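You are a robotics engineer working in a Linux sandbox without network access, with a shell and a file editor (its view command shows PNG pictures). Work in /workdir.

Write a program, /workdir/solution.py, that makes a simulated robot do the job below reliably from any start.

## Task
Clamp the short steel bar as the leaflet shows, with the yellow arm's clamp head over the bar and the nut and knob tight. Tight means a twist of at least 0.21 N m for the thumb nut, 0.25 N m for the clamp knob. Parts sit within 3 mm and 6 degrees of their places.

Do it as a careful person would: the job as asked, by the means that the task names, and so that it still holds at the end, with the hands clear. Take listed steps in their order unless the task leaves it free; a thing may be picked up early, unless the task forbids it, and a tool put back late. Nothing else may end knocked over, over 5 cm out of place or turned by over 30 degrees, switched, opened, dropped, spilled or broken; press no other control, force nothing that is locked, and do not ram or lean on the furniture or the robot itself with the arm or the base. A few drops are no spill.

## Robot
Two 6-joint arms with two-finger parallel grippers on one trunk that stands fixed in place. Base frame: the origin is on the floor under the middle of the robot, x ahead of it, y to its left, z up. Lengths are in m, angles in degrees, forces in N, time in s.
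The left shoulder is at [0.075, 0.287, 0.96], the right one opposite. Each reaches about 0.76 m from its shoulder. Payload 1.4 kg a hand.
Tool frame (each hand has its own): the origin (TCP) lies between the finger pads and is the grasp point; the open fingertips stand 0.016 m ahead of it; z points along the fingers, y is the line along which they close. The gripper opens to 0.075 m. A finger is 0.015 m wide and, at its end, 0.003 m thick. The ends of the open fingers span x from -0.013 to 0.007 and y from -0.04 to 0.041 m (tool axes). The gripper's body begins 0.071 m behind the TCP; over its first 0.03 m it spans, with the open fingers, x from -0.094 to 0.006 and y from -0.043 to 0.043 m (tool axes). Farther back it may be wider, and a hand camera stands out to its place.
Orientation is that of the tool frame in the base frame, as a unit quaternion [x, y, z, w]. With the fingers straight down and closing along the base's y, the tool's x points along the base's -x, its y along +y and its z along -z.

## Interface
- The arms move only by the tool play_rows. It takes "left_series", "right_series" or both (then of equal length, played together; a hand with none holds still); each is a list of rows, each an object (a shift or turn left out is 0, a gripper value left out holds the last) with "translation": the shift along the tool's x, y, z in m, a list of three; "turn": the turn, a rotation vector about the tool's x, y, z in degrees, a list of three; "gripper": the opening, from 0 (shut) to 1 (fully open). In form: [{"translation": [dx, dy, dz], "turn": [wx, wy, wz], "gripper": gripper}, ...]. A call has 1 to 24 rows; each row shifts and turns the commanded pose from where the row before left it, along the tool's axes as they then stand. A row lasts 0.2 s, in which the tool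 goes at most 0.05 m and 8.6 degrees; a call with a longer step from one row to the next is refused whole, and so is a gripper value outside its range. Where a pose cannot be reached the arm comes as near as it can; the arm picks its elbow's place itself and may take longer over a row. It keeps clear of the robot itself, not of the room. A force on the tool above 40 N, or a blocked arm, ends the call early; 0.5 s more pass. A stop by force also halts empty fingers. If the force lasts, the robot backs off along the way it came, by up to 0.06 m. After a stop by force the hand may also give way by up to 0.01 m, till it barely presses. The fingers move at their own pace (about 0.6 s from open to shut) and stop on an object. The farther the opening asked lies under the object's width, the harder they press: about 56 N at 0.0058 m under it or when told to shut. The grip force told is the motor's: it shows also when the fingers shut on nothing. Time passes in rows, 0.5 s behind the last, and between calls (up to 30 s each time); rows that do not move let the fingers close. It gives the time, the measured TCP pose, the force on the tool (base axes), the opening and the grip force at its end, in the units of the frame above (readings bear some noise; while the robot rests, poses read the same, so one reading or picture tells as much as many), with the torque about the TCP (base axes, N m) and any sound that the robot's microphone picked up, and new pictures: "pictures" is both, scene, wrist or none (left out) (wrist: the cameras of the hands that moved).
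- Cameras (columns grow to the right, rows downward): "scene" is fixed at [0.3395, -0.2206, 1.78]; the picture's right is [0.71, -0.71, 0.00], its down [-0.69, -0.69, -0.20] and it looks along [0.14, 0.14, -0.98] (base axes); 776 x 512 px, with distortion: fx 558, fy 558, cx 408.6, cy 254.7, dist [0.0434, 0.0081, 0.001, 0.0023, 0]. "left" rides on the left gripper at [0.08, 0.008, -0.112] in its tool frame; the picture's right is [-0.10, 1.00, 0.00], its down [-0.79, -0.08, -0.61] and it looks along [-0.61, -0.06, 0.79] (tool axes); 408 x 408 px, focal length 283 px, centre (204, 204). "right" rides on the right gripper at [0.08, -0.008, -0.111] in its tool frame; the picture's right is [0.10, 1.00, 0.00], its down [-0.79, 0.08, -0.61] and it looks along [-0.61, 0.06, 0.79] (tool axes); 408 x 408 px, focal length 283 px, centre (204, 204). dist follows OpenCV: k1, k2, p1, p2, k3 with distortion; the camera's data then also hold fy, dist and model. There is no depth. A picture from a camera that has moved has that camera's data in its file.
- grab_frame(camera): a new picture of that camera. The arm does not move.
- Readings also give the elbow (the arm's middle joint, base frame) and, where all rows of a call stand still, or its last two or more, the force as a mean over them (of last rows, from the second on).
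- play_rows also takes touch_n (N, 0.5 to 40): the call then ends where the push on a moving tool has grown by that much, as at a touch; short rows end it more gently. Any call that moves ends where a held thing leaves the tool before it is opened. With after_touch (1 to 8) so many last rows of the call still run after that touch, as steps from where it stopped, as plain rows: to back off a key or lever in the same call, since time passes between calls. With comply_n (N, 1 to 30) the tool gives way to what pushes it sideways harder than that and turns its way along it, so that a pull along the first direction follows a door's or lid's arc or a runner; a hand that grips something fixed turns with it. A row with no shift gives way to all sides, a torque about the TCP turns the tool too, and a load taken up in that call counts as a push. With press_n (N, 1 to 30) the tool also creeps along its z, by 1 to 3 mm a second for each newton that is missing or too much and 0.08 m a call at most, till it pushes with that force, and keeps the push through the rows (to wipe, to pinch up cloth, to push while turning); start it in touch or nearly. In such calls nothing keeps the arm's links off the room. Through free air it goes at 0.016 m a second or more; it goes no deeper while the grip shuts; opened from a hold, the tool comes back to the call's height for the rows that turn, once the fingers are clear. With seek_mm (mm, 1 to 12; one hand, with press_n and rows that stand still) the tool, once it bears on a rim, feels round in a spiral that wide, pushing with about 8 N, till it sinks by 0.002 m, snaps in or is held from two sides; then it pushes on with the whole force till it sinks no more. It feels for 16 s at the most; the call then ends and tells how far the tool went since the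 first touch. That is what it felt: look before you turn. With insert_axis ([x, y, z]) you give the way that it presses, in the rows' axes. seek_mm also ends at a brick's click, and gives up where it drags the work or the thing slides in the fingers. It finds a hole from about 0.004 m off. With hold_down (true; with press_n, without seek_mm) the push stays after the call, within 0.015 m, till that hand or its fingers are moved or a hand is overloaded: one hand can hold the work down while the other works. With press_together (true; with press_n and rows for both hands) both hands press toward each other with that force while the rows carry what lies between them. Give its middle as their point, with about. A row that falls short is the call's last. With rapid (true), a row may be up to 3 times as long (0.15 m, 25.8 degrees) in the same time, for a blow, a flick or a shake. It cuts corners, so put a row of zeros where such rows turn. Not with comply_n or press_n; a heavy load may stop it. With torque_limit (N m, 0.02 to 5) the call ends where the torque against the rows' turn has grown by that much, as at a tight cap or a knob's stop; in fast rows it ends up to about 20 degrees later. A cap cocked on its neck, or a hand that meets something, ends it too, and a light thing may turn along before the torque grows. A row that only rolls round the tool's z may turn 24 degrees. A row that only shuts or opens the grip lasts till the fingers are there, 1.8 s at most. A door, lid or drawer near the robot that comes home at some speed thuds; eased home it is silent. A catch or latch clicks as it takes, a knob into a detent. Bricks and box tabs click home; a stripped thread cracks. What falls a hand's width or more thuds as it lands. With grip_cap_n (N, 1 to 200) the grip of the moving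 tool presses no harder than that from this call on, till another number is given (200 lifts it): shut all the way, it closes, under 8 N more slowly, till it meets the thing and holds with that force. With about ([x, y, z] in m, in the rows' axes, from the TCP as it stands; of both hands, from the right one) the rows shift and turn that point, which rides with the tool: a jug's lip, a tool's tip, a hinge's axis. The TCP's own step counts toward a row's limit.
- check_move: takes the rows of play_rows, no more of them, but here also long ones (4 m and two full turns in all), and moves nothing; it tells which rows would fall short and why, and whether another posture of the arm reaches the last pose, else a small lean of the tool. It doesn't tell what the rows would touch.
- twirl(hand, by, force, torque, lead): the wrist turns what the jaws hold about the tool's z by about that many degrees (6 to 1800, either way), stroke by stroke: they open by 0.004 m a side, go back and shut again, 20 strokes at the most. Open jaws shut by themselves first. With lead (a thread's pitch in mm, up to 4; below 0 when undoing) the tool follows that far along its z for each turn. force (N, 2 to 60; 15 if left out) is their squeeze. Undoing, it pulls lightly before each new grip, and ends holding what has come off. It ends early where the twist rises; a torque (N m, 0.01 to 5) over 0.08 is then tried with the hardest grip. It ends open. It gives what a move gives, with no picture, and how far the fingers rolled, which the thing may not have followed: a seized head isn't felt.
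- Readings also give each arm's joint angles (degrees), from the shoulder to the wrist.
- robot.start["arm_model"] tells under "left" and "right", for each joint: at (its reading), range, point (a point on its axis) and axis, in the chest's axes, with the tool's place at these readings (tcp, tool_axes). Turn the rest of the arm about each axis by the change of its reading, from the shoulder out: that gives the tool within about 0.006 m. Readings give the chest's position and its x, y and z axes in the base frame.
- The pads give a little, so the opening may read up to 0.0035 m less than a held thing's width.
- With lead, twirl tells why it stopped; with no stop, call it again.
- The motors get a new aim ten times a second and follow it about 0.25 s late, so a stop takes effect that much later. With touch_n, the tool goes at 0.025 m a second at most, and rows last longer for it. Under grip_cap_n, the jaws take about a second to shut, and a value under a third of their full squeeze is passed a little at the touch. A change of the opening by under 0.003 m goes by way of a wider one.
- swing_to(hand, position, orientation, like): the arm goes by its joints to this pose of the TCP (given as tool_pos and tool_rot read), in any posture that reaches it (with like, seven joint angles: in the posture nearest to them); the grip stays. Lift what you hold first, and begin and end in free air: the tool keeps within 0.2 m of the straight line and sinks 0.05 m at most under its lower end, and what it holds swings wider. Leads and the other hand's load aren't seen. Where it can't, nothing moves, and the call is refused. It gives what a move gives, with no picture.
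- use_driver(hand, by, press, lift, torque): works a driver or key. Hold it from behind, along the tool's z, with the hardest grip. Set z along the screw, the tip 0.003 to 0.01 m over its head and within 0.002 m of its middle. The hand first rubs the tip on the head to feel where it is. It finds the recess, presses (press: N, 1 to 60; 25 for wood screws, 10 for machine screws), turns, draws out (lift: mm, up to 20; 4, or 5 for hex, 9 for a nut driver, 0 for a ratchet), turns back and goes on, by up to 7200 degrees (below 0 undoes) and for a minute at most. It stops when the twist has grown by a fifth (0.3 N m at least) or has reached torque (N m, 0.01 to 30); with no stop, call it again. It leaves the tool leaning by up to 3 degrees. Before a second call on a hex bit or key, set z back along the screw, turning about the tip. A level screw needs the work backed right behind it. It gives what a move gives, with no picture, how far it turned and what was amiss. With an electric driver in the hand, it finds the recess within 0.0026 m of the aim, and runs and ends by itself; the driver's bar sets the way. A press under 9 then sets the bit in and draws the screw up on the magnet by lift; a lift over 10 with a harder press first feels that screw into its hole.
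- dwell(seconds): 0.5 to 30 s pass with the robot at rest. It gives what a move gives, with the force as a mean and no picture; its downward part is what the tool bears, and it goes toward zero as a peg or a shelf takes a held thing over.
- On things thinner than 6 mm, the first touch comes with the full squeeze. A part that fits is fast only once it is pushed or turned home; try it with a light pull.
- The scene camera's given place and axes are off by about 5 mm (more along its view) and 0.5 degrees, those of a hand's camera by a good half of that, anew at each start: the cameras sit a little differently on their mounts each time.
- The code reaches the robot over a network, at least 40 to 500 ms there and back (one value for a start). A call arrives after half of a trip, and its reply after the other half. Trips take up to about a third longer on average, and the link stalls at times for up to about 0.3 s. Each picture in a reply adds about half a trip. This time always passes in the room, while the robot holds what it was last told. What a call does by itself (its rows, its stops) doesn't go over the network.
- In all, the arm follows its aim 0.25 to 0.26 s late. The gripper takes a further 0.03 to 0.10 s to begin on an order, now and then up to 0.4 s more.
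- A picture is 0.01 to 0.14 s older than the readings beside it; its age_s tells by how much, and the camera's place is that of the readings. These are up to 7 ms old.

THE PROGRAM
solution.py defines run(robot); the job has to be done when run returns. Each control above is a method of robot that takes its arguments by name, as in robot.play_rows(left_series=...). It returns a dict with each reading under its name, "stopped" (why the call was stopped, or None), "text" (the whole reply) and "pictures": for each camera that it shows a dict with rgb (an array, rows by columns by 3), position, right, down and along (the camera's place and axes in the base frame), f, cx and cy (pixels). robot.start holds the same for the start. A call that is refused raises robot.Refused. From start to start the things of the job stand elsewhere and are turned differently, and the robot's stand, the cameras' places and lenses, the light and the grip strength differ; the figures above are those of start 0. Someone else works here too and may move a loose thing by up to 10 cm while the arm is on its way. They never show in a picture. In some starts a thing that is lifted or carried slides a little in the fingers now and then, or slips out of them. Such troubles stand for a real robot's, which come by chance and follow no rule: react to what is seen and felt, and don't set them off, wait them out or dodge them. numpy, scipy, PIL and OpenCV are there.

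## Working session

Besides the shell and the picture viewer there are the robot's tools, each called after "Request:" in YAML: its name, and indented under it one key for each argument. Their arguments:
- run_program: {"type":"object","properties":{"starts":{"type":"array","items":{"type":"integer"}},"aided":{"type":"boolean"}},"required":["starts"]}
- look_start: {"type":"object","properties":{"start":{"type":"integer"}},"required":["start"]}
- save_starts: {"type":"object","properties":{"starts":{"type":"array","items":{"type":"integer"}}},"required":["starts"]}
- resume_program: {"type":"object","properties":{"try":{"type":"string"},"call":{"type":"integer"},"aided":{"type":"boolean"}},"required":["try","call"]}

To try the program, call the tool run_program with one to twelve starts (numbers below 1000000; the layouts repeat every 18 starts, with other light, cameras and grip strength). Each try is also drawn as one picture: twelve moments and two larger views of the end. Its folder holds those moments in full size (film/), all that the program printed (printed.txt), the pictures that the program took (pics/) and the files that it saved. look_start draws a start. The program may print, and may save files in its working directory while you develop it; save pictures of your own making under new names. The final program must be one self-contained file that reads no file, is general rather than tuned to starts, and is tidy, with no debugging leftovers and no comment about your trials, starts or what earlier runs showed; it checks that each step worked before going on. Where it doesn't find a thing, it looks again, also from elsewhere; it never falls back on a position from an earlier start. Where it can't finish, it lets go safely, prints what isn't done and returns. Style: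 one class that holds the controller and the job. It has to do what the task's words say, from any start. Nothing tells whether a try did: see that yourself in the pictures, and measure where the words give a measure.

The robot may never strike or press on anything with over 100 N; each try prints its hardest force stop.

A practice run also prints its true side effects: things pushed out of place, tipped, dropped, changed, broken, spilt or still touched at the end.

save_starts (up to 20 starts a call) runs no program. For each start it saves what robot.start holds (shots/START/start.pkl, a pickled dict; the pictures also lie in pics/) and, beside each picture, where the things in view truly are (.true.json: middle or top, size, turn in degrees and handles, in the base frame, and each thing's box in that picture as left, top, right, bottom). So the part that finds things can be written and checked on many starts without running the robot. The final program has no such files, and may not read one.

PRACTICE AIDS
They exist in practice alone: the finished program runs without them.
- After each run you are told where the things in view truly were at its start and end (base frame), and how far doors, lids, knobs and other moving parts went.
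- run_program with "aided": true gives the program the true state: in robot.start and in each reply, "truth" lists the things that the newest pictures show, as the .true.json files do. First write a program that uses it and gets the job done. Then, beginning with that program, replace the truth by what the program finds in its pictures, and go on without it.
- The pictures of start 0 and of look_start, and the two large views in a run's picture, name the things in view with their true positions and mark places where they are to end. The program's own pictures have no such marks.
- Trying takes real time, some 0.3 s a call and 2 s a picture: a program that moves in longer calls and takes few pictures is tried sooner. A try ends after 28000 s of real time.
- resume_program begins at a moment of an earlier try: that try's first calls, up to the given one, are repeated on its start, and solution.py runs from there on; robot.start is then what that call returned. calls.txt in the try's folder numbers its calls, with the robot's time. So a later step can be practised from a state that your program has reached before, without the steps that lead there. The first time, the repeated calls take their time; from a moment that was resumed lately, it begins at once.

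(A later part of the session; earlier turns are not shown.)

Request:
run_program:
  starts: [300,301,302,303,304,305,306,307,308,309,310,311]
  aided: true

```text
start 300: the program ran to its end; ended at 514 s after 220 calls; force stops 0; side effects: none; picture: runs/042_start300/film.png
truly, at the start (base frame, m): vee block middle [0.339, 0.24, 0.755], turned -14.0 degrees; vee block middle [0.216, 0.064, 0.755], turned -123.0 degrees; end stop middle [0.209, 0.171, 0.753], turned 24.0 degrees; short steel bar middle [0.361, 0.113, 0.76], turned -45.0 degrees; index pin middle [0.636, -0.177, 0.767], turned -45.0 degrees; small ram middle [0.679, -0.219, 0.776], turned -45.0 degrees; thumb nut middle [0.653, -0.328, 0.748], turned -27.0 degrees; clamp knob middle [0.545, -0.237, 0.754], turned 38.0 degrees; small clamp arm middle [0.483, 0.073, 0.832], slid to 0.0 (shut 0.0, open 0.164); leaflet middle [0.593, 0.25, 0.873], turned -45.0 degrees
truly, at the end (base frame, m): vee block middle [0.554, -0.04, 0.767], turned -45.0 degrees; vee block middle [0.5, -0.094, 0.767], turned 135.0 degrees; end stop middle [0.461, -0.133, 0.765], turned -45.0 degrees; short steel bar middle [0.361, 0.113, 0.76], turned -45.0 degrees; index pin middle [0.636, -0.177, 0.767], turned -45.0 degrees; small ram middle [0.679, -0.219, 0.776], turned -45.0 degrees; thumb nut middle [0.653, -0.328, 0.748], turned -27.0 degrees; clamp knob middle [0.545, -0.237, 0.754], turned 38.0 degrees; shaft collar middle [0.155, 0.488, 0.748], turned -45.0 degrees; flat parts box right lid wing middle [0.093, 0.613, 0.741], turned to 0.0 degrees (shut 90.0, open 0.0); leaflet middle [0.593, 0.25, 0.873], turned -45.0 degrees; leaflet middle [0.236, 0.78, 0.873], turned -45.0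 degrees; small clamp arm middle [0.483, 0.073, 0.832], slid to 0.0 (shut 0.0, open 0.164)
truly, parts that move: small clamp arm slides from 0 (shut) to 164 (open) mm: 0 at the start, 0 to 0 on the way, 0 at the end; flat parts box right lid wing turns from 90 (shut) to 0 (open) degrees: 0 at the start, 0 to 0 on the way, 0 at the end; flat parts box right back ear turns from 90 (shut) to 0 (open) degrees: 0 at the start, 0 to 0 on the way, 0 at the end; flat parts box right side turns from 90 (shut) to 0 (open) degrees: 0 at the start, 0 to 0 on the way, 0 at the end; flat parts box right front ear turns from 90 (shut) to 0 (open) degrees: -0 at the start, -0 to -0 on the way, -0 at the end
The bar is clamped.

start 301: the program ran to its end; ended at 694 s after 280 calls; force stops 0; side effects: none; picture: runs/042_start301/film.png
truly, at the start (base frame, m): vee block middle [0.232, 0.055, 0.755], turned 54.0 degrees; vee block middle [0.181, 0.133, 0.755], turned 24.0 degrees; end stop middle [0.325, 0.241, 0.753], turned -134.0 degrees; short steel bar middle [0.326, 0.148, 0.76], turned -45.0 degrees; index pin middle [0.601, -0.141, 0.767], turned -45.0 degrees; small ram middle [0.643, -0.184, 0.776], turned -45.0 degrees; thumb nut middle [0.658, -0.284, 0.748], turned -44.0 degrees; clamp knob middle [0.662, -0.031, 0.754], turned -47.0 degrees; small clamp arm middle [0.447, 0.108, 0.832], slid to 0.0 (shut 0.0, open 0.164)
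truly, at the end (base frame, m): vee block middle [0.518, -0.005, 0.767], turned 135.0 degrees; vee block middle [0.465, -0.059, 0.767], turned -44.0 degrees; end stop middle [0.426, -0.099, 0.765], turned -44.0 degrees; short steel bar middle [0.326, 0.148, 0.76], turned -45.0 degrees; index pin middle [0.601, -0.141, 0.767], turned -45.0 degrees; small ram middle [0.643, -0.184, 0.776], turned -45.0 degrees; thumb nut middle [0.658, -0.284, 0.748], turned -44.0 degrees; clamp knob middle [0.662, -0.031, 0.754], turned -47.0 degrees; shaft collar middle [0.12, 0.523, 0.748], turned -45.0 degrees; small clamp arm middle [0.447, 0.108, 0.832], slid to 0.0 (shut 0.0, open 0.164); flat parts box right back ear middle [0.008, 0.585, 0.741], turned to 0.0 degrees (shut 90.0, open 0.0); flat parts box right lid wing middle [0.057, 0.648, 0.741], turned to 0.0 degrees (shut 90.0, open 0.0); flat parts box right side middle [-0.05, 0.527, 0.741], turned to 0.0 degrees (shut 90.0, open 0.0)
truly, parts that move: small clamp arm slides from 0 (shut) to 164 (open) mm: 0 at the start, 0 to 0 on the way, 0 at the end; flat parts box right back ear turns from 90 (shut) to 0 (open) degrees: 0 at the start, 0 to 0 on the way, 0 at the end; flat parts box right lid wing turns from 90 (shut) to 0 (open) degrees: 0 at the start, 0 to 0 on the way, 0 at the end; flat parts box right side turns from 90 (shut) to 0 (open) degrees: 0 at the start, 0 to 0 on the way, 0 at the end
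The bar is clamped.

start 302: the program ran to its end; ended at 590 s after 238 calls; force stops 0; side effects: none; picture: runs/042_start302/film.png
truly, at the start (base frame, m): vee block middle [0.308, -0.028, 0.755], turned 103.0 degrees; vee block middle [0.4, -0.053, 0.755], turned -128.0 degrees; end stop middle [0.585, -0.06, 0.753], turned 72.0 degrees; short steel bar middle [0.435, -0.126, 0.76], turned -90.0 degrees; index pin middle [0.425, -0.525, 0.767], turned -90.0 degrees; small ram middle [0.425, -0.585, 0.776], turned -90.0 degrees; thumb nut middle [0.53, -0.601, 0.748], turned -93.0 degrees; clamp knob middle [0.306, -0.609, 0.754], turned 49.0 degrees; brass flange middle [0.375, 0.285, 0.749], turned -90.0 degrees; flat parts box right front ear middle [0.353, 0.408, 0.741], turned to -0.0 degrees (shut 90.0, open 0.0); small clamp arm middle [0.493, -0.24, 0.832], slid to 0.0 (shut 0.0, open 0.164); steel pinion middle [0.465, 0.275, 0.748], turned -90.0 degrees; flat parts box right side middle [0.437, 0.408, 0.741], turned to 0.0 degrees (shut 90.0, open 0.0); flat parts box inner wall middle [0.308, 0.525, 0.741], turned to 0.0 degrees (shut 90.0, open 0.0); flat parts box wall top middle [0.331, 0.525, 0.741], turned to -0.0 degrees (shut 90.0, open 0.0); flat parts box front wall middle [0.355, 0.525, 0.741], turned to -0.0 degrees (shut 90.0, open 0.0)
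truly, at the end (base frame, m): vee block middle [0.387, -0.37, 0.767], turned -90.0 degrees; vee block middle [0.463, -0.37, 0.767], turned -90.0 degrees; end stop middle [0.331, -0.37, 0.765], turned -90.0 degrees; short steel bar middle [0.435, -0.126, 0.76], turned -90.0 degrees; index pin middle [0.425, -0.525, 0.767], turned -90.0 degrees; small ram middle [0.425, -0.585, 0.776], turned -90.0 degrees; thumb nut middle [0.53, -0.601, 0.748], turned -93.0 degrees; clamp knob middle [0.306, -0.609, 0.754], turned 49.0 degrees; flat parts box right front ear middle [0.353, 0.408, 0.741], turned to -0.0 degrees (shut 90.0, open 0.0); flat parts box inner wall middle [0.308, 0.525, 0.741], turned to 0.0 degrees (shut 90.0, open 0.0); flat parts box wall top middle [0.331, 0.525, 0.741], turned to -0.0 degrees (shut 90.0, open 0.0); flat parts box front wall middle [0.355, 0.525, 0.741], turned to -0.0 degrees (shut 90.0, open 0.0); small clamp arm middle [0.493, -0.24, 0.832], slid to 0.0 (shut 0.0, open 0.164); flat parts box middle [0.437, 0.525, 0.741], turned -90.0 degrees; steel pinion middle [0.465, 0.275, 0.748], turned -90.0 degrees; flat parts box left front ear middle [0.353, 0.642, 0.741], turned to -0.0 degrees (shut 90.0, open 0.0)
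truly, parts that move: flat parts box right front ear turns from 90 (shut) to 0 (open) degrees: -0 at the start, -0 to -0 on the way, -0 at the end; small clamp arm slides from 0 (shut) to 164 (open) mm: 0 at the start, 0 to 0 on the way, 0 at the end; flat parts box right side turns from 90 (shut) to 0 (open) degrees: 0 at the start, 0 to 0 on the way, 0 at the end; flat parts box inner wall turns from 90 (shut) to 0 (open) degrees: 0 at the start, 0 to 0 on the way, 0 at the end; flat parts box wall top turns from 90 (shut) to 0 (open) degrees: -0 at the start, -0 to -0 on the way, -0 at the end; flat parts box front wall turns from 90 (shut) to 0 (open) degrees: -0 at the start, -0 to -0 on the way, -0 at the end; flat parts box left front ear turns from 90 (shut) to 0 (open) degrees: -0 at the start, -0 to -0 on the way, -0 at the end; flat parts box right back ear turns from 90 (shut) to 0 (open) degrees: 0 at the start, 0 to 0 on the way, 0 at the end
The bar is clamped.

start 303: the program crashed; ended at 10 s after 2 calls; force stops 0; side effects: none; picture: runs/042_start303/film.png
truly, at the start (base frame, m): vee block middle [0.238, 0.087, 0.755], turned 177.0 degrees; vee block middle [0.185, 0.246, 0.755], turned 83.0 degrees; end stop middle [0.37, 0.259, 0.753], turned 178.0 degrees; short steel bar middle [0.326, 0.148, 0.76], turned -45.0 degrees; index pin middle [0.601, -0.141, 0.767], turned -45.0 degrees; small ram middle [0.644, -0.184, 0.776], turned -45.0 degrees; thumb nut middle [0.555, -0.239, 0.748], turned 59.0 degrees; clamp knob middle [0.698, -0.056, 0.754], turned -174.0 degrees; small clamp arm middle [0.447, 0.108, 0.832], slid to 0.0 (shut 0.0, open 0.164); leaflet middle [0.706, 0.197, 0.873], turned -32.0 degrees
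truly, at the end (base frame, m): vee block middle [0.238, 0.087, 0.755], turned 177.0 degrees; vee block middle [0.185, 0.246, 0.755], turned 83.0 degrees; end stop middle [0.37, 0.259, 0.753], turned 178.0 degrees; short steel bar middle [0.326, 0.148, 0.76], turned -45.0 degrees; index pin middle [0.601, -0.141, 0.767], turned -45.0 degrees; small ram middle [0.644, -0.184, 0.776], turned -45.0 degrees; thumb nut middle [0.555, -0.239, 0.748], turned 59.0 degrees; clamp knob middle [0.698, -0.056, 0.754], turned -174.0 degrees; small clamp arm middle [0.447, 0.108, 0.832], slid to 0.0 (shut 0.0, open 0.164); leaflet middle [0.706, 0.197, 0.873], turned -32.0 degrees
truly, parts that move: small clamp arm slides from 0 (shut) to 164 (open) mm: 0 at the start, 0 to 0 on the way, 0 at the end
AttributeError: Can't get local object 'job.<locals>.<lambda>'
Traceback (most recent call last):
  File "/workdir/harness.py", line 185, in run
    if h.view is not None: s.overlay(h)
                           ~~~~~~~~~^^^
  File "/workdir/harness.py", line 48, in overlay
    s.save(f'v{s.n():04d}{h.name[0]}',h)
    ~~~~~~^^^^^^^^^^^^^^^^^^^^^^^^^^^^^^
  File "/workdir/harness.py", line 138, in save
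    pickle.dump(d,open(f'ck/{name}.pkl','wb'))
    ~~~~~~~~~~~^^^^^^^^^^^^^^^^^^^^^^^^^^^^^^^
AttributeError: Can't get local object 'job.<locals>.<lambda>'

start 304: the program crashed; ended at 9 s after 2 calls; force stops 0; side effects: none; picture: runs/042_start304/film.png
truly, at the start (base frame, m): vee block middle [0.247, -0.155, 0.755], turned -80.0 degrees; end stop middle [0.324, -0.066, 0.753], turned 134.0 degrees; short steel bar middle [0.385, -0.176, 0.76], turned -90.0 degrees; index pin middle [0.375, -0.575, 0.767], turned -90.0 degrees; small ram middle [0.375, -0.635, 0.776], turned -90.0 degrees; thumb nut middle [0.485, -0.675, 0.748], turned -64.0 degrees; clamp knob middle [0.256, -0.638, 0.754], turned 145.0 degrees; small clamp arm middle [0.442, -0.29, 0.832], slid to 0.0 (shut 0.0, open 0.164); brass flange middle [0.325, 0.235, 0.749], turned -90.0 degrees; flat parts box right front ear middle [0.304, 0.358, 0.741], turned to -0.0 degrees (shut 90.0, open 0.0); flat parts box right side middle [0.387, 0.358, 0.741], turned to 0.0 degrees (shut 90.0, open 0.0); steel pinion middle [0.415, 0.225, 0.748], turned -90.0 degrees; flat parts box right back ear middle [0.469, 0.358, 0.741], turned to 0.0 degrees (shut 90.0, open 0.0); flat parts box front wall middle [0.305, 0.475, 0.741], turned to -0.0 degrees (shut 90.0, open 0.0); flat parts box wall top middle [0.281, 0.475, 0.741], turned to -0.0 degrees (shut 90.0, open 0.0); flat parts box inner wall middle [0.258, 0.475, 0.741], turned to 0.0 degrees (shut 90.0, open 0.0)
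truly, at the end (base frame, m): vee block middle [0.247, -0.155, 0.755], turned -80.0 degrees; end stop middle [0.324, -0.066, 0.753], turned 134.0 degrees; short steel bar middle [0.385, -0.176, 0.76], turned -90.0 degrees; index pin middle [0.375, -0.575, 0.767], turned -90.0 degrees; small ram middle [0.375, -0.635, 0.776], turned -90.0 degrees; thumb nut middle [0.485, -0.675, 0.748], turned -64.0 degrees; clamp knob middle [0.256, -0.638, 0.754], turned 145.0 degrees; small clamp arm middle [0.442, -0.29, 0.832], slid to 0.0 (shut 0.0, open 0.164); brass flange middle [0.325, 0.235, 0.749], turned -90.0 degrees; flat parts box right front ear middle [0.304, 0.358, 0.741], turned to -0.0 degrees (shut 90.0, open 0.0); flat parts box right side middle [0.387, 0.358, 0.741], turned to 0.0 degrees (shut 90.0, open 0.0); steel pinion middle [0.415, 0.225, 0.748], turned -90.0 degrees; flat parts box front wall middle [0.305, 0.475, 0.741], turned to -0.0 degrees (shut 90.0, open 0.0); flat parts box wall top middle [0.281, 0.475, 0.741], turned to -0.0 degrees (shut 90.0, open 0.0); flat parts box right back ear middle [0.469, 0.358, 0.741], turned to 0.0 degrees (shut 90.0, open 0.0); flat parts box inner wall middle [0.258, 0.475, 0.741], turned to 0.0 degrees (shut 90.0, open 0.0)
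truly, parts that move: small clamp arm slides from 0 (shut) to 164 (open) mm: 0 at the start, 0 to 0 on the way, 0 at the end; flat parts box right front ear turns from 90 (shut) to 0 (open) degrees: -0 at the start, -0 to -0 on the way, -0 at the end; flat parts box right side turns from 90 (shut) to 0 (open) degrees: 0 at the start, 0 to 0 on the way, 0 at the end; flat parts box right back ear turns from 90 (shut) to 0 (open) degrees: 0 at the start, 0 to 0 on the way, 0 at the end; flat parts box front wall turns from 90 (shut) to 0 (open) degrees: -0 at the start, -0 to -0 on the way, -0 at the end; flat parts box wall top turns from 90 (shut) to 0 (open) degrees: -0 at the start, -0 to -0 on the way, -0 at the end; flat parts box inner wall turns from 90 (shut) to 0 (open) degrees: 0 at the start, 0 to 0 on the way, 0 at the end; flat parts box left front ear turns from 90 (shut) to 0 (open) degrees: -0 at the start, -0 to -0 on the way, -0 at the end
AttributeError: Can't get local object 'job.<locals>.<lambda>'
Traceback (most recent call last):
  File "/workdir/harness.py", line 185, in run
    if h.view is not None: s.overlay(h)
                           ~~~~~~~~~^^^
  File "/workdir/harness.py", line 48, in overlay
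    s.save(f'v{s.n():04d}{h.name[0]}',h)
    ~~~~~~^^^^^^^^^^^^^^^^^^^^^^^^^^^^^^
  File "/workdir/harness.py", line 138, in save
    pickle.dump(d,open(f'ck/{name}.pkl','wb'))
    ~~~~~~~~~~~^^^^^^^^^^^^^^^^^^^^^^^^^^^^^^^
AttributeError: Can't get local object 'job.<locals>.<lambda>'

start 305: the program crashed; ended at 11 s after 2 calls; force stops 0; side effects: none; picture: runs/042_start305/film.png
truly, at the start (base frame, m): vee block middle [0.315, 0.377, 0.755], turned -90.0 degrees; vee block middle [0.237, 0.134, 0.755], turned -82.0 degrees; end stop middle [0.24, 0.229, 0.753], turned -34.0 degrees; short steel bar middle [0.361, 0.183, 0.76], turned -45.0 degrees; index pin middle [0.636, -0.106, 0.767], turned -45.0 degrees; small ram middle [0.679, -0.148, 0.776], turned -45.0 degrees; thumb nut middle [0.544, -0.213, 0.748], turned 137.0 degrees; clamp knob middle [0.724, -0.071, 0.754], turned 86.0 degrees; small clamp arm middle [0.483, 0.143, 0.832], slid to 0.0 (shut 0.0, open 0.164); leaflet middle [0.679, 0.231, 0.873], turned -52.0 degrees
truly, at the end (base frame, m): vee block middle [0.315, 0.377, 0.755], turned -90.0 degrees; vee block middle [0.237, 0.134, 0.755], turned -82.0 degrees; end stop middle [0.24, 0.229, 0.753], turned -34.0 degrees; short steel bar middle [0.361, 0.183, 0.76], turned -45.0 degrees; index pin middle [0.636, -0.106, 0.767], turned -45.0 degrees; small ram middle [0.679, -0.148, 0.776], turned -45.0 degrees; thumb nut middle [0.544, -0.213, 0.748], turned 137.0 degrees; clamp knob middle [0.724, -0.071, 0.754], turned 86.0 degrees; small clamp arm middle [0.483, 0.143, 0.832], slid to 0.0 (shut 0.0, open 0.164); leaflet middle [0.679, 0.231, 0.873], turned -52.0 degrees
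truly, parts that move: small clamp arm slides from 0 (shut) to 164 (open) mm: 0 at the start, 0 to 0 on the way, 0 at the end; flat parts box right side turns from 90 (shut) to 0 (open) degrees: 0 at the start, 0 to 0 on the way, 0 at the end; flat parts box right lid wing turns from 90 (shut) to 0 (open) degrees: 0 at the start, 0 to 0 on the way, 0 at the end
AttributeError: Can't get local object 'job.<locals>.<lambda>'
Traceback (most recent call last):
  File "/workdir/harness.py", line 185, in run
    if h.view is not None: s.overlay(h)
                           ~~~~~~~~~^^^
  File "/workdir/harness.py", line 48, in overlay
    s.save(f'v{s.n():04d}{h.name[0]}',h)
    ~~~~~~^^^^^^^^^^^^^^^^^^^^^^^^^^^^^^
  File "/workdir/harness.py", line 138, in save
    pickle.dump(d,open(f'ck/{name}.pkl','wb'))
    ~~~~~~~~~~~^^^^^^^^^^^^^^^^^^^^^^^^^^^^^^^
AttributeError: Can't get local object 'job.<locals>.<lambda>'

start 306: the program crashed; ended at 16 s after 2 calls; force stops 0; side effects: none; picture: runs/042_start306/film.png
truly, at the start (base frame, m): vee block middle [0.281, 0.017, 0.755], turned 48.0 degrees; vee block middle [0.231, 0.169, 0.755], turned -17.0 degrees; end stop middle [0.43, 0.236, 0.753], turned -115.0 degrees; short steel bar middle [0.361, 0.113, 0.76], turned -45.0 degrees; index pin middle [0.636, -0.177, 0.767], turned -45.0 degrees; small ram middle [0.679, -0.219, 0.776], turned -45.0 degrees; thumb nut middle [0.588, -0.274, 0.748], turned -10.0 degrees; clamp knob middle [0.67, -0.344, 0.754], turned -77.0 degrees; small clamp arm middle [0.483, 0.073, 0.832], slid to 0.0 (shut 0.0, open 0.164)
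truly, at the end (base frame, m): vee block middle [0.281, 0.017, 0.755], turned 48.0 degrees; vee block middle [0.231, 0.169, 0.755], turned -17.0 degrees; end stop middle [0.43, 0.236, 0.753], turned -115.0 degrees; short steel bar middle [0.361, 0.113, 0.76], turned -45.0 degrees; index pin middle [0.636, -0.177, 0.767], turned -45.0 degrees; small ram middle [0.679, -0.219, 0.776], turned -45.0 degrees; thumb nut middle [0.588, -0.274, 0.748], turned -10.0 degrees; clamp knob middle [0.67, -0.344, 0.754], turned -77.0 degrees; small clamp arm middle [0.483, 0.073, 0.832], slid to 0.0 (shut 0.0, open 0.164)
truly, parts that move: small clamp arm slides from 0 (shut) to 164 (open) mm: 0 at the start, 0 to 0 on the way, 0 at the end; flat parts box right back ear turns from 90 (shut) to 0 (open) degrees: 0 at the start, 0 to 0 on the way, 0 at the end; flat parts box right lid wing turns from 90 (shut) to 0 (open) degrees: 0 at the start, 0 to 0 on the way, 0 at the end
AttributeError: Can't get local object 'job.<locals>.<lambda>'
Traceback (most recent call last):
  File "/workdir/harness.py", line 185, in run
    if h.view is not None: s.overlay(h)
                           ~~~~~~~~~^^^
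  File "/workdir/harness.py", line 48, in overlay
    s.save(f'v{s.n():04d}{h.name[0]}',h)
    ~~~~~~^^^^^^^^^^^^^^^^^^^^^^^^^^^^^^
  File "/workdir/harness.py", line 138, in save
    pickle.dump(d,open(f'ck/{name}.pkl','wb'))
    ~~~~~~~~~~~^^^^^^^^^^^^^^^^^^^^^^^^^^^^^^^
AttributeError: Can't get local object 'job.<locals>.<lambda>'

start 307: the program crashed; ended at 9 s after 2 calls; force stops 0; side effects: none; picture: runs/042_start307/film.png
truly, at the start (base frame, m): vee block middle [0.329, 0.34, 0.755], turned -94.0 degrees; vee block middle [0.256, 0.147, 0.755], turned -67.0 degrees; end stop middle [0.206, 0.241, 0.753], turned 86.0 degrees; short steel bar middle [0.361, 0.183, 0.76], turned -45.0 degrees; index pin middle [0.636, -0.106, 0.767], turned -45.0 degrees; small ram middle [0.679, -0.148, 0.776], turned -45.0 degrees; thumb nut middle [0.534, -0.162, 0.748], turned -137.0 degrees; clamp knob middle [0.699, -0.012, 0.754], turned -61.0 degrees; small clamp arm middle [0.483, 0.143, 0.832], slid to 0.0 (shut 0.0, open 0.164); leaflet middle [0.608, 0.319, 0.873], turned -49.0 degrees; shaft collar middle [0.156, 0.559, 0.748], turned -45.0 degrees
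truly, at the end (base frame, m): vee block middle [0.329, 0.34, 0.755], turned -94.0 degrees; vee block middle [0.256, 0.147, 0.755], turned -67.0 degrees; end stop middle [0.206, 0.241, 0.753], turned 86.0 degrees; short steel bar middle [0.361, 0.183, 0.76], turned -45.0 degrees; index pin middle [0.636, -0.106, 0.767], turned -45.0 degrees; small ram middle [0.679, -0.148, 0.776], turned -45.0 degrees; thumb nut middle [0.534, -0.162, 0.748], turned -137.0 degrees; clamp knob middle [0.699, -0.012, 0.754], turned -61.0 degrees; small clamp arm middle [0.483, 0.143, 0.832], slid to 0.0 (shut 0.0, open 0.164); leaflet middle [0.608, 0.319, 0.873], turned -49.0 degrees; shaft collar middle [0.156, 0.559, 0.748], turned -45.0 degrees
truly, parts that move: small clamp arm slides from 0 (shut) to 164 (open) mm: 0 at the start, 0 to 0 on the way, 0 at the end; flat parts box right back ear turns from 90 (shut) to 0 (open) degrees: 0 at the start, 0 to 0 on the way, 0 at the end; flat parts box right side turns from 90 (shut) to 0 (open) degrees: 0 at the start, 0 to 0 on the way, 0 at the end; flat parts box right lid wing turns from 90 (shut) to 0 (open) degrees: 0 at the start, 0 to 0 on the way, 0 at the end
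AttributeError: Can't get local object 'job.<locals>.<lambda>'
Traceback (most recent call last):
  File "/workdir/harness.py", line 185, in run
    if h.view is not None: s.overlay(h)
                           ~~~~~~~~~^^^
  File "/workdir/harness.py", line 48, in overlay
    s.save(f'v{s.n():04d}{h.name[0]}',h)
    ~~~~~~^^^^^^^^^^^^^^^^^^^^^^^^^^^^^^
  File "/workdir/harness.py", line 138, in save
    pickle.dump(d,open(f'ck/{name}.pkl','wb'))
    ~~~~~~~~~~~^^^^^^^^^^^^^^^^^^^^^^^^^^^^^^^
AttributeError: Can't get local object 'job.<locals>.<lambda>'

start 308: the program crashed; ended at 10 s after 2 calls; force stops 0; side effects: none; picture: runs/042_start308/film.png
truly, at the start (base frame, m): vee block middle [0.274, 0.261, 0.755], turned -25.0 degrees; vee block middle [0.2, 0.096, 0.755], turned -58.0 degrees; end stop middle [0.402, 0.253, 0.753], turned 70.0 degrees; short steel bar middle [0.326, 0.148, 0.76], turned -45.0 degrees; index pin middle [0.601, -0.141, 0.767], turned -45.0 degrees; small ram middle [0.644, -0.184, 0.776], turned -45.0 degrees; thumb nut middle [0.754, -0.2, 0.748], turned 24.0 degrees; clamp knob middle [0.531, -0.196, 0.754], turned 157.0 degrees; small clamp arm middle [0.447, 0.108, 0.832], slid to 0.0 (shut 0.0, open 0.164); leaflet middle [0.686, 0.31, 0.873], turned -41.0 degrees
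truly, at the end (base frame, m): vee block middle [0.274, 0.261, 0.755], turned -25.0 degrees; vee block middle [0.2, 0.096, 0.755], turned -58.0 degrees; end stop middle [0.402, 0.253, 0.753], turned 70.0 degrees; short steel bar middle [0.326, 0.148, 0.76], turned -45.0 degrees; index pin middle [0.601, -0.141, 0.767], turned -45.0 degrees; small ram middle [0.644, -0.184, 0.776], turned -45.0 degrees; thumb nut middle [0.754, -0.2, 0.748], turned 24.0 degrees; clamp knob middle [0.531, -0.196, 0.754], turned 157.0 degrees; small clamp arm middle [0.447, 0.108, 0.832], slid to 0.0 (shut 0.0, open 0.164); leaflet middle [0.686, 0.31, 0.873], turned -41.0 degrees
truly, parts that move: small clamp arm slides from 0 (shut) to 164 (open) mm: 0 at the start, 0 to 0 on the way, 0 at the end; flat parts box right side turns from 90 (shut) to 0 (open) degrees: 0 at the start, 0 to 0 on the way, 0 at the end
AttributeError: Can't get local object 'job.<locals>.<lambda>'
Traceback (most recent call last):
  File "/workdir/harness.py", line 185, in run
    if h.view is not None: s.overlay(h)
                           ~~~~~~~~~^^^
  File "/workdir/harness.py", line 48, in overlay
    s.save(f'v{s.n():04d}{h.name[0]}',h)
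    ~~~~~~^^^^^^^^^^^^^^^^^^^^^^^^^^^^^^
  File "/workdir/harness.py", line 138, in save
    pickle.dump(d,open(f'ck/{name}.pkl','wb'))
    ~~~~~~~~~~~^^^^^^^^^^^^^^^^^^^^^^^^^^^^^^^
AttributeError: Can't get local object 'job.<locals>.<lambda>'

start 309: the program crashed; ended at 10 s after 2 calls; force stops 0; side effects: none; picture: runs/042_start309/film.png
truly, at the start (base frame, m): vee block middle [0.254, 0.35, 0.755], turned -152.0 degrees; vee block middle [0.291, 0.25, 0.755], turned -9.0 degrees; end stop middle [0.376, 0.451, 0.753], turned 29.0 degrees; short steel bar middle [0.361, 0.325, 0.76], turned -45.0 degrees; index pin middle [0.636, 0.035, 0.767], turned -45.0 degrees; small ram middle [0.679, -0.007, 0.776], turned -45.0 degrees; thumb nut middle [0.58, -0.027, 0.748], turned -169.0 degrees; clamp knob middle [0.682, 0.098, 0.754], turned -167.0 degrees; small clamp arm middle [0.483, 0.285, 0.832], slid to 0.0 (shut 0.0, open 0.164); leaflet middle [0.595, 0.488, 0.873], turned -53.0 degrees
truly, at the end (base frame, m): vee block middle [0.254, 0.35, 0.755], turned -152.0 degrees; vee block middle [0.291, 0.25, 0.755], turned -9.0 degrees; end stop middle [0.376, 0.451, 0.753], turned 29.0 degrees; short steel bar middle [0.361, 0.325, 0.76], turned -45.0 degrees; index pin middle [0.636, 0.035, 0.767], turned -45.0 degrees; small ram middle [0.679, -0.007, 0.776], turned -45.0 degrees; thumb nut middle [0.58, -0.027, 0.748], turned -169.0 degrees; clamp knob middle [0.682, 0.098, 0.754], turned -167.0 degrees; small clamp arm middle [0.483, 0.285, 0.832], slid to 0.0 (shut 0.0, open 0.164); leaflet middle [0.595, 0.488, 0.873], turned -53.0 degrees
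truly, parts that move: small clamp arm slides from 0 (shut) to 164 (open) mm: 0 at the start, 0 to 0 on the way, 0 at the end
AttributeError: Can't get local object 'job.<locals>.<lambda>'
Traceback (most recent call last):
  File "/workdir/harness.py", line 185, in run
    if h.view is not None: s.overlay(h)
                           ~~~~~~~~~^^^
  File "/workdir/harness.py", line 48, in overlay
    s.save(f'v{s.n():04d}{h.name[0]}',h)
    ~~~~~~^^^^^^^^^^^^^^^^^^^^^^^^^^^^^^
  File "/workdir/harness.py", line 138, in save
    pickle.dump(d,open(f'ck/{name}.pkl','wb'))
    ~~~~~~~~~~~^^^^^^^^^^^^^^^^^^^^^^^^^^^^^^^
AttributeError: Can't get local object 'job.<locals>.<lambda>'

start 310: the program crashed; ended at 11 s after 2 calls; force stops 0; side effects: none; picture: runs/042_start310/film.png
truly, at the start (base frame, m): vee block middle [0.22, 0.052, 0.755], turned 3.0 degrees; vee block middle [0.263, 0.191, 0.755], turned 178.0 degrees; end stop middle [0.274, 0.31, 0.753], turned 168.0 degrees; short steel bar middle [0.326, 0.148, 0.76], turned -45.0 degrees; index pin middle [0.601, -0.141, 0.767], turned -45.0 degrees; small ram middle [0.643, -0.184, 0.776], turned -45.0 degrees; thumb nut middle [0.619, -0.263, 0.748], turned -63.0 degrees; clamp knob middle [0.665, -0.033, 0.754], turned -73.0 degrees; small clamp arm middle [0.447, 0.108, 0.832], slid to 0.0 (shut 0.0, open 0.164); leaflet middle [0.531, 0.299, 0.873], turned -48.0 degrees
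truly, at the end (base frame, m): vee block middle [0.22, 0.052, 0.755], turned 3.0 degrees; vee block middle [0.263, 0.191, 0.755], turned 178.0 degrees; end stop middle [0.274, 0.31, 0.753], turned 168.0 degrees; short steel bar middle [0.326, 0.148, 0.76], turned -45.0 degrees; index pin middle [0.601, -0.141, 0.767], turned -45.0 degrees; small ram middle [0.643, -0.184, 0.776], turned -45.0 degrees; thumb nut middle [0.619, -0.263, 0.748], turned -63.0 degrees; clamp knob middle [0.665, -0.033, 0.754], turned -73.0 degrees; small clamp arm middle [0.447, 0.108, 0.832], slid to 0.0 (shut 0.0, open 0.164); leaflet middle [0.531, 0.299, 0.873], turned -48.0 degrees
truly, parts that move: small clamp arm slides from 0 (shut) to 164 (open) mm: 0 at the start, 0 to 0 on the way, 0 at the end; flat parts box right back ear turns from 90 (shut) to 0 (open) degrees: 0 at the start, 0 to 0 on the way, 0 at the end; flat parts box right lid wing turns from 90 (shut) to 0 (open) degrees: 0 at the start, 0 to 0 on the way, 0 at the end; flat parts box right side turns from 90 (shut) to 0 (open) degrees: 0 at the start, 0 to 0 on the way, 0 at the end
AttributeError: Can't get local object 'job.<locals>.<lambda>'
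Traceback (most recent call last):
  File "/workdir/harness.py", line 185, in run
    if h.view is not None: s.overlay(h)
                           ~~~~~~~~~^^^
  File "/workdir/harness.py", line 48, in overlay
    s.save(f'v{s.n():04d}{h.name[0]}',h)
    ~~~~~~^^^^^^^^^^^^^^^^^^^^^^^^^^^^^^
  File "/workdir/harness.py", line 138, in save
    pickle.dump(d,open(f'ck/{name}.pkl','wb'))
    ~~~~~~~~~~~^^^^^^^^^^^^^^^^^^^^^^^^^^^^^^^
AttributeError: Can't get local object 'job.<locals>.<lambda>'

start 311: the program crashed; ended at 14 s after 2 calls; force stops 0; side effects: none; picture: runs/042_start311/film.png
truly, at the start (base frame, m): vee block middle [0.301, 0.201, 0.755], turned 26.0 degrees; vee block middle [0.195, 0.072, 0.755], turned 87.0 degrees; end stop middle [0.192, 0.186, 0.753], turned -61.0 degrees; short steel bar middle [0.326, 0.148, 0.76], turned -45.0 degrees; index pin middle [0.601, -0.141, 0.767], turned -45.0 degrees; small ram middle [0.644, -0.184, 0.776], turned -45.0 degrees; thumb nut middle [0.712, -0.224, 0.748], turned 102.0 degrees; clamp knob middle [0.506, -0.232, 0.754], turned 156.0 degrees; small clamp arm middle [0.447, 0.108, 0.832], slid to 0.0 (shut 0.0, open 0.164); leaflet middle [0.641, 0.237, 0.873], turned -37.0 degrees
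truly, at the end (base frame, m): vee block middle [0.301, 0.201, 0.755], turned 26.0 degrees; vee block middle [0.195, 0.072, 0.755], turned 87.0 degrees; end stop middle [0.192, 0.186, 0.753], turned -61.0 degrees; short steel bar middle [0.326, 0.148, 0.76], turned -45.0 degrees; index pin middle [0.601, -0.141, 0.767], turned -45.0 degrees; small ram middle [0.644, -0.184, 0.776], turned -45.0 degrees; thumb nut middle [0.712, -0.224, 0.748], turned 102.0 degrees; clamp knob middle [0.506, -0.232, 0.754], turned 156.0 degrees; small clamp arm middle [0.447, 0.108, 0.832], slid to 0.0 (shut 0.0, open 0.164); leaflet middle [0.641, 0.237, 0.873], turned -37.0 degrees
truly, parts that move: small clamp arm slides from 0 (shut) to 164 (open) mm: 0 at the start, 0 to 0 on the way, 0 at the end; flat parts box right back ear turns from 90 (shut) to 0 (open) degrees: 0 at the start, 0 to 0 on the way, 0 at the end; flat parts box right lid wing turns from 90 (shut) to 0 (open) degrees: 0 at the start, 0 to 0 on the way, 0 at the end; flat parts box right side turns from 90 (shut) to 0 (open) degrees: 0 at the start, 0 to 0 on the way, 0 at the end
AttributeError: Can't get local object 'job.<locals>.<lambda>'
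Traceback (most recent call last):
  File "/workdir/harness.py", line 185, in run
    if h.view is not None: s.overlay(h)
                           ~~~~~~~~~^^^
  File "/workdir/harness.py", line 48, in overlay
    s.save(f'v{s.n():04d}{h.name[0]}',h)
    ~~~~~~^^^^^^^^^^^^^^^^^^^^^^^^^^^^^^
  File "/workdir/harness.py", line 138, in save
    pickle.dump(d,open(f'ck/{name}.pkl','wb'))
    ~~~~~~~~~~~^^^^^^^^^^^^^^^^^^^^^^^^^^^^^^^
AttributeError: Can't get local object 'job.<locals>.<lambda>'
```

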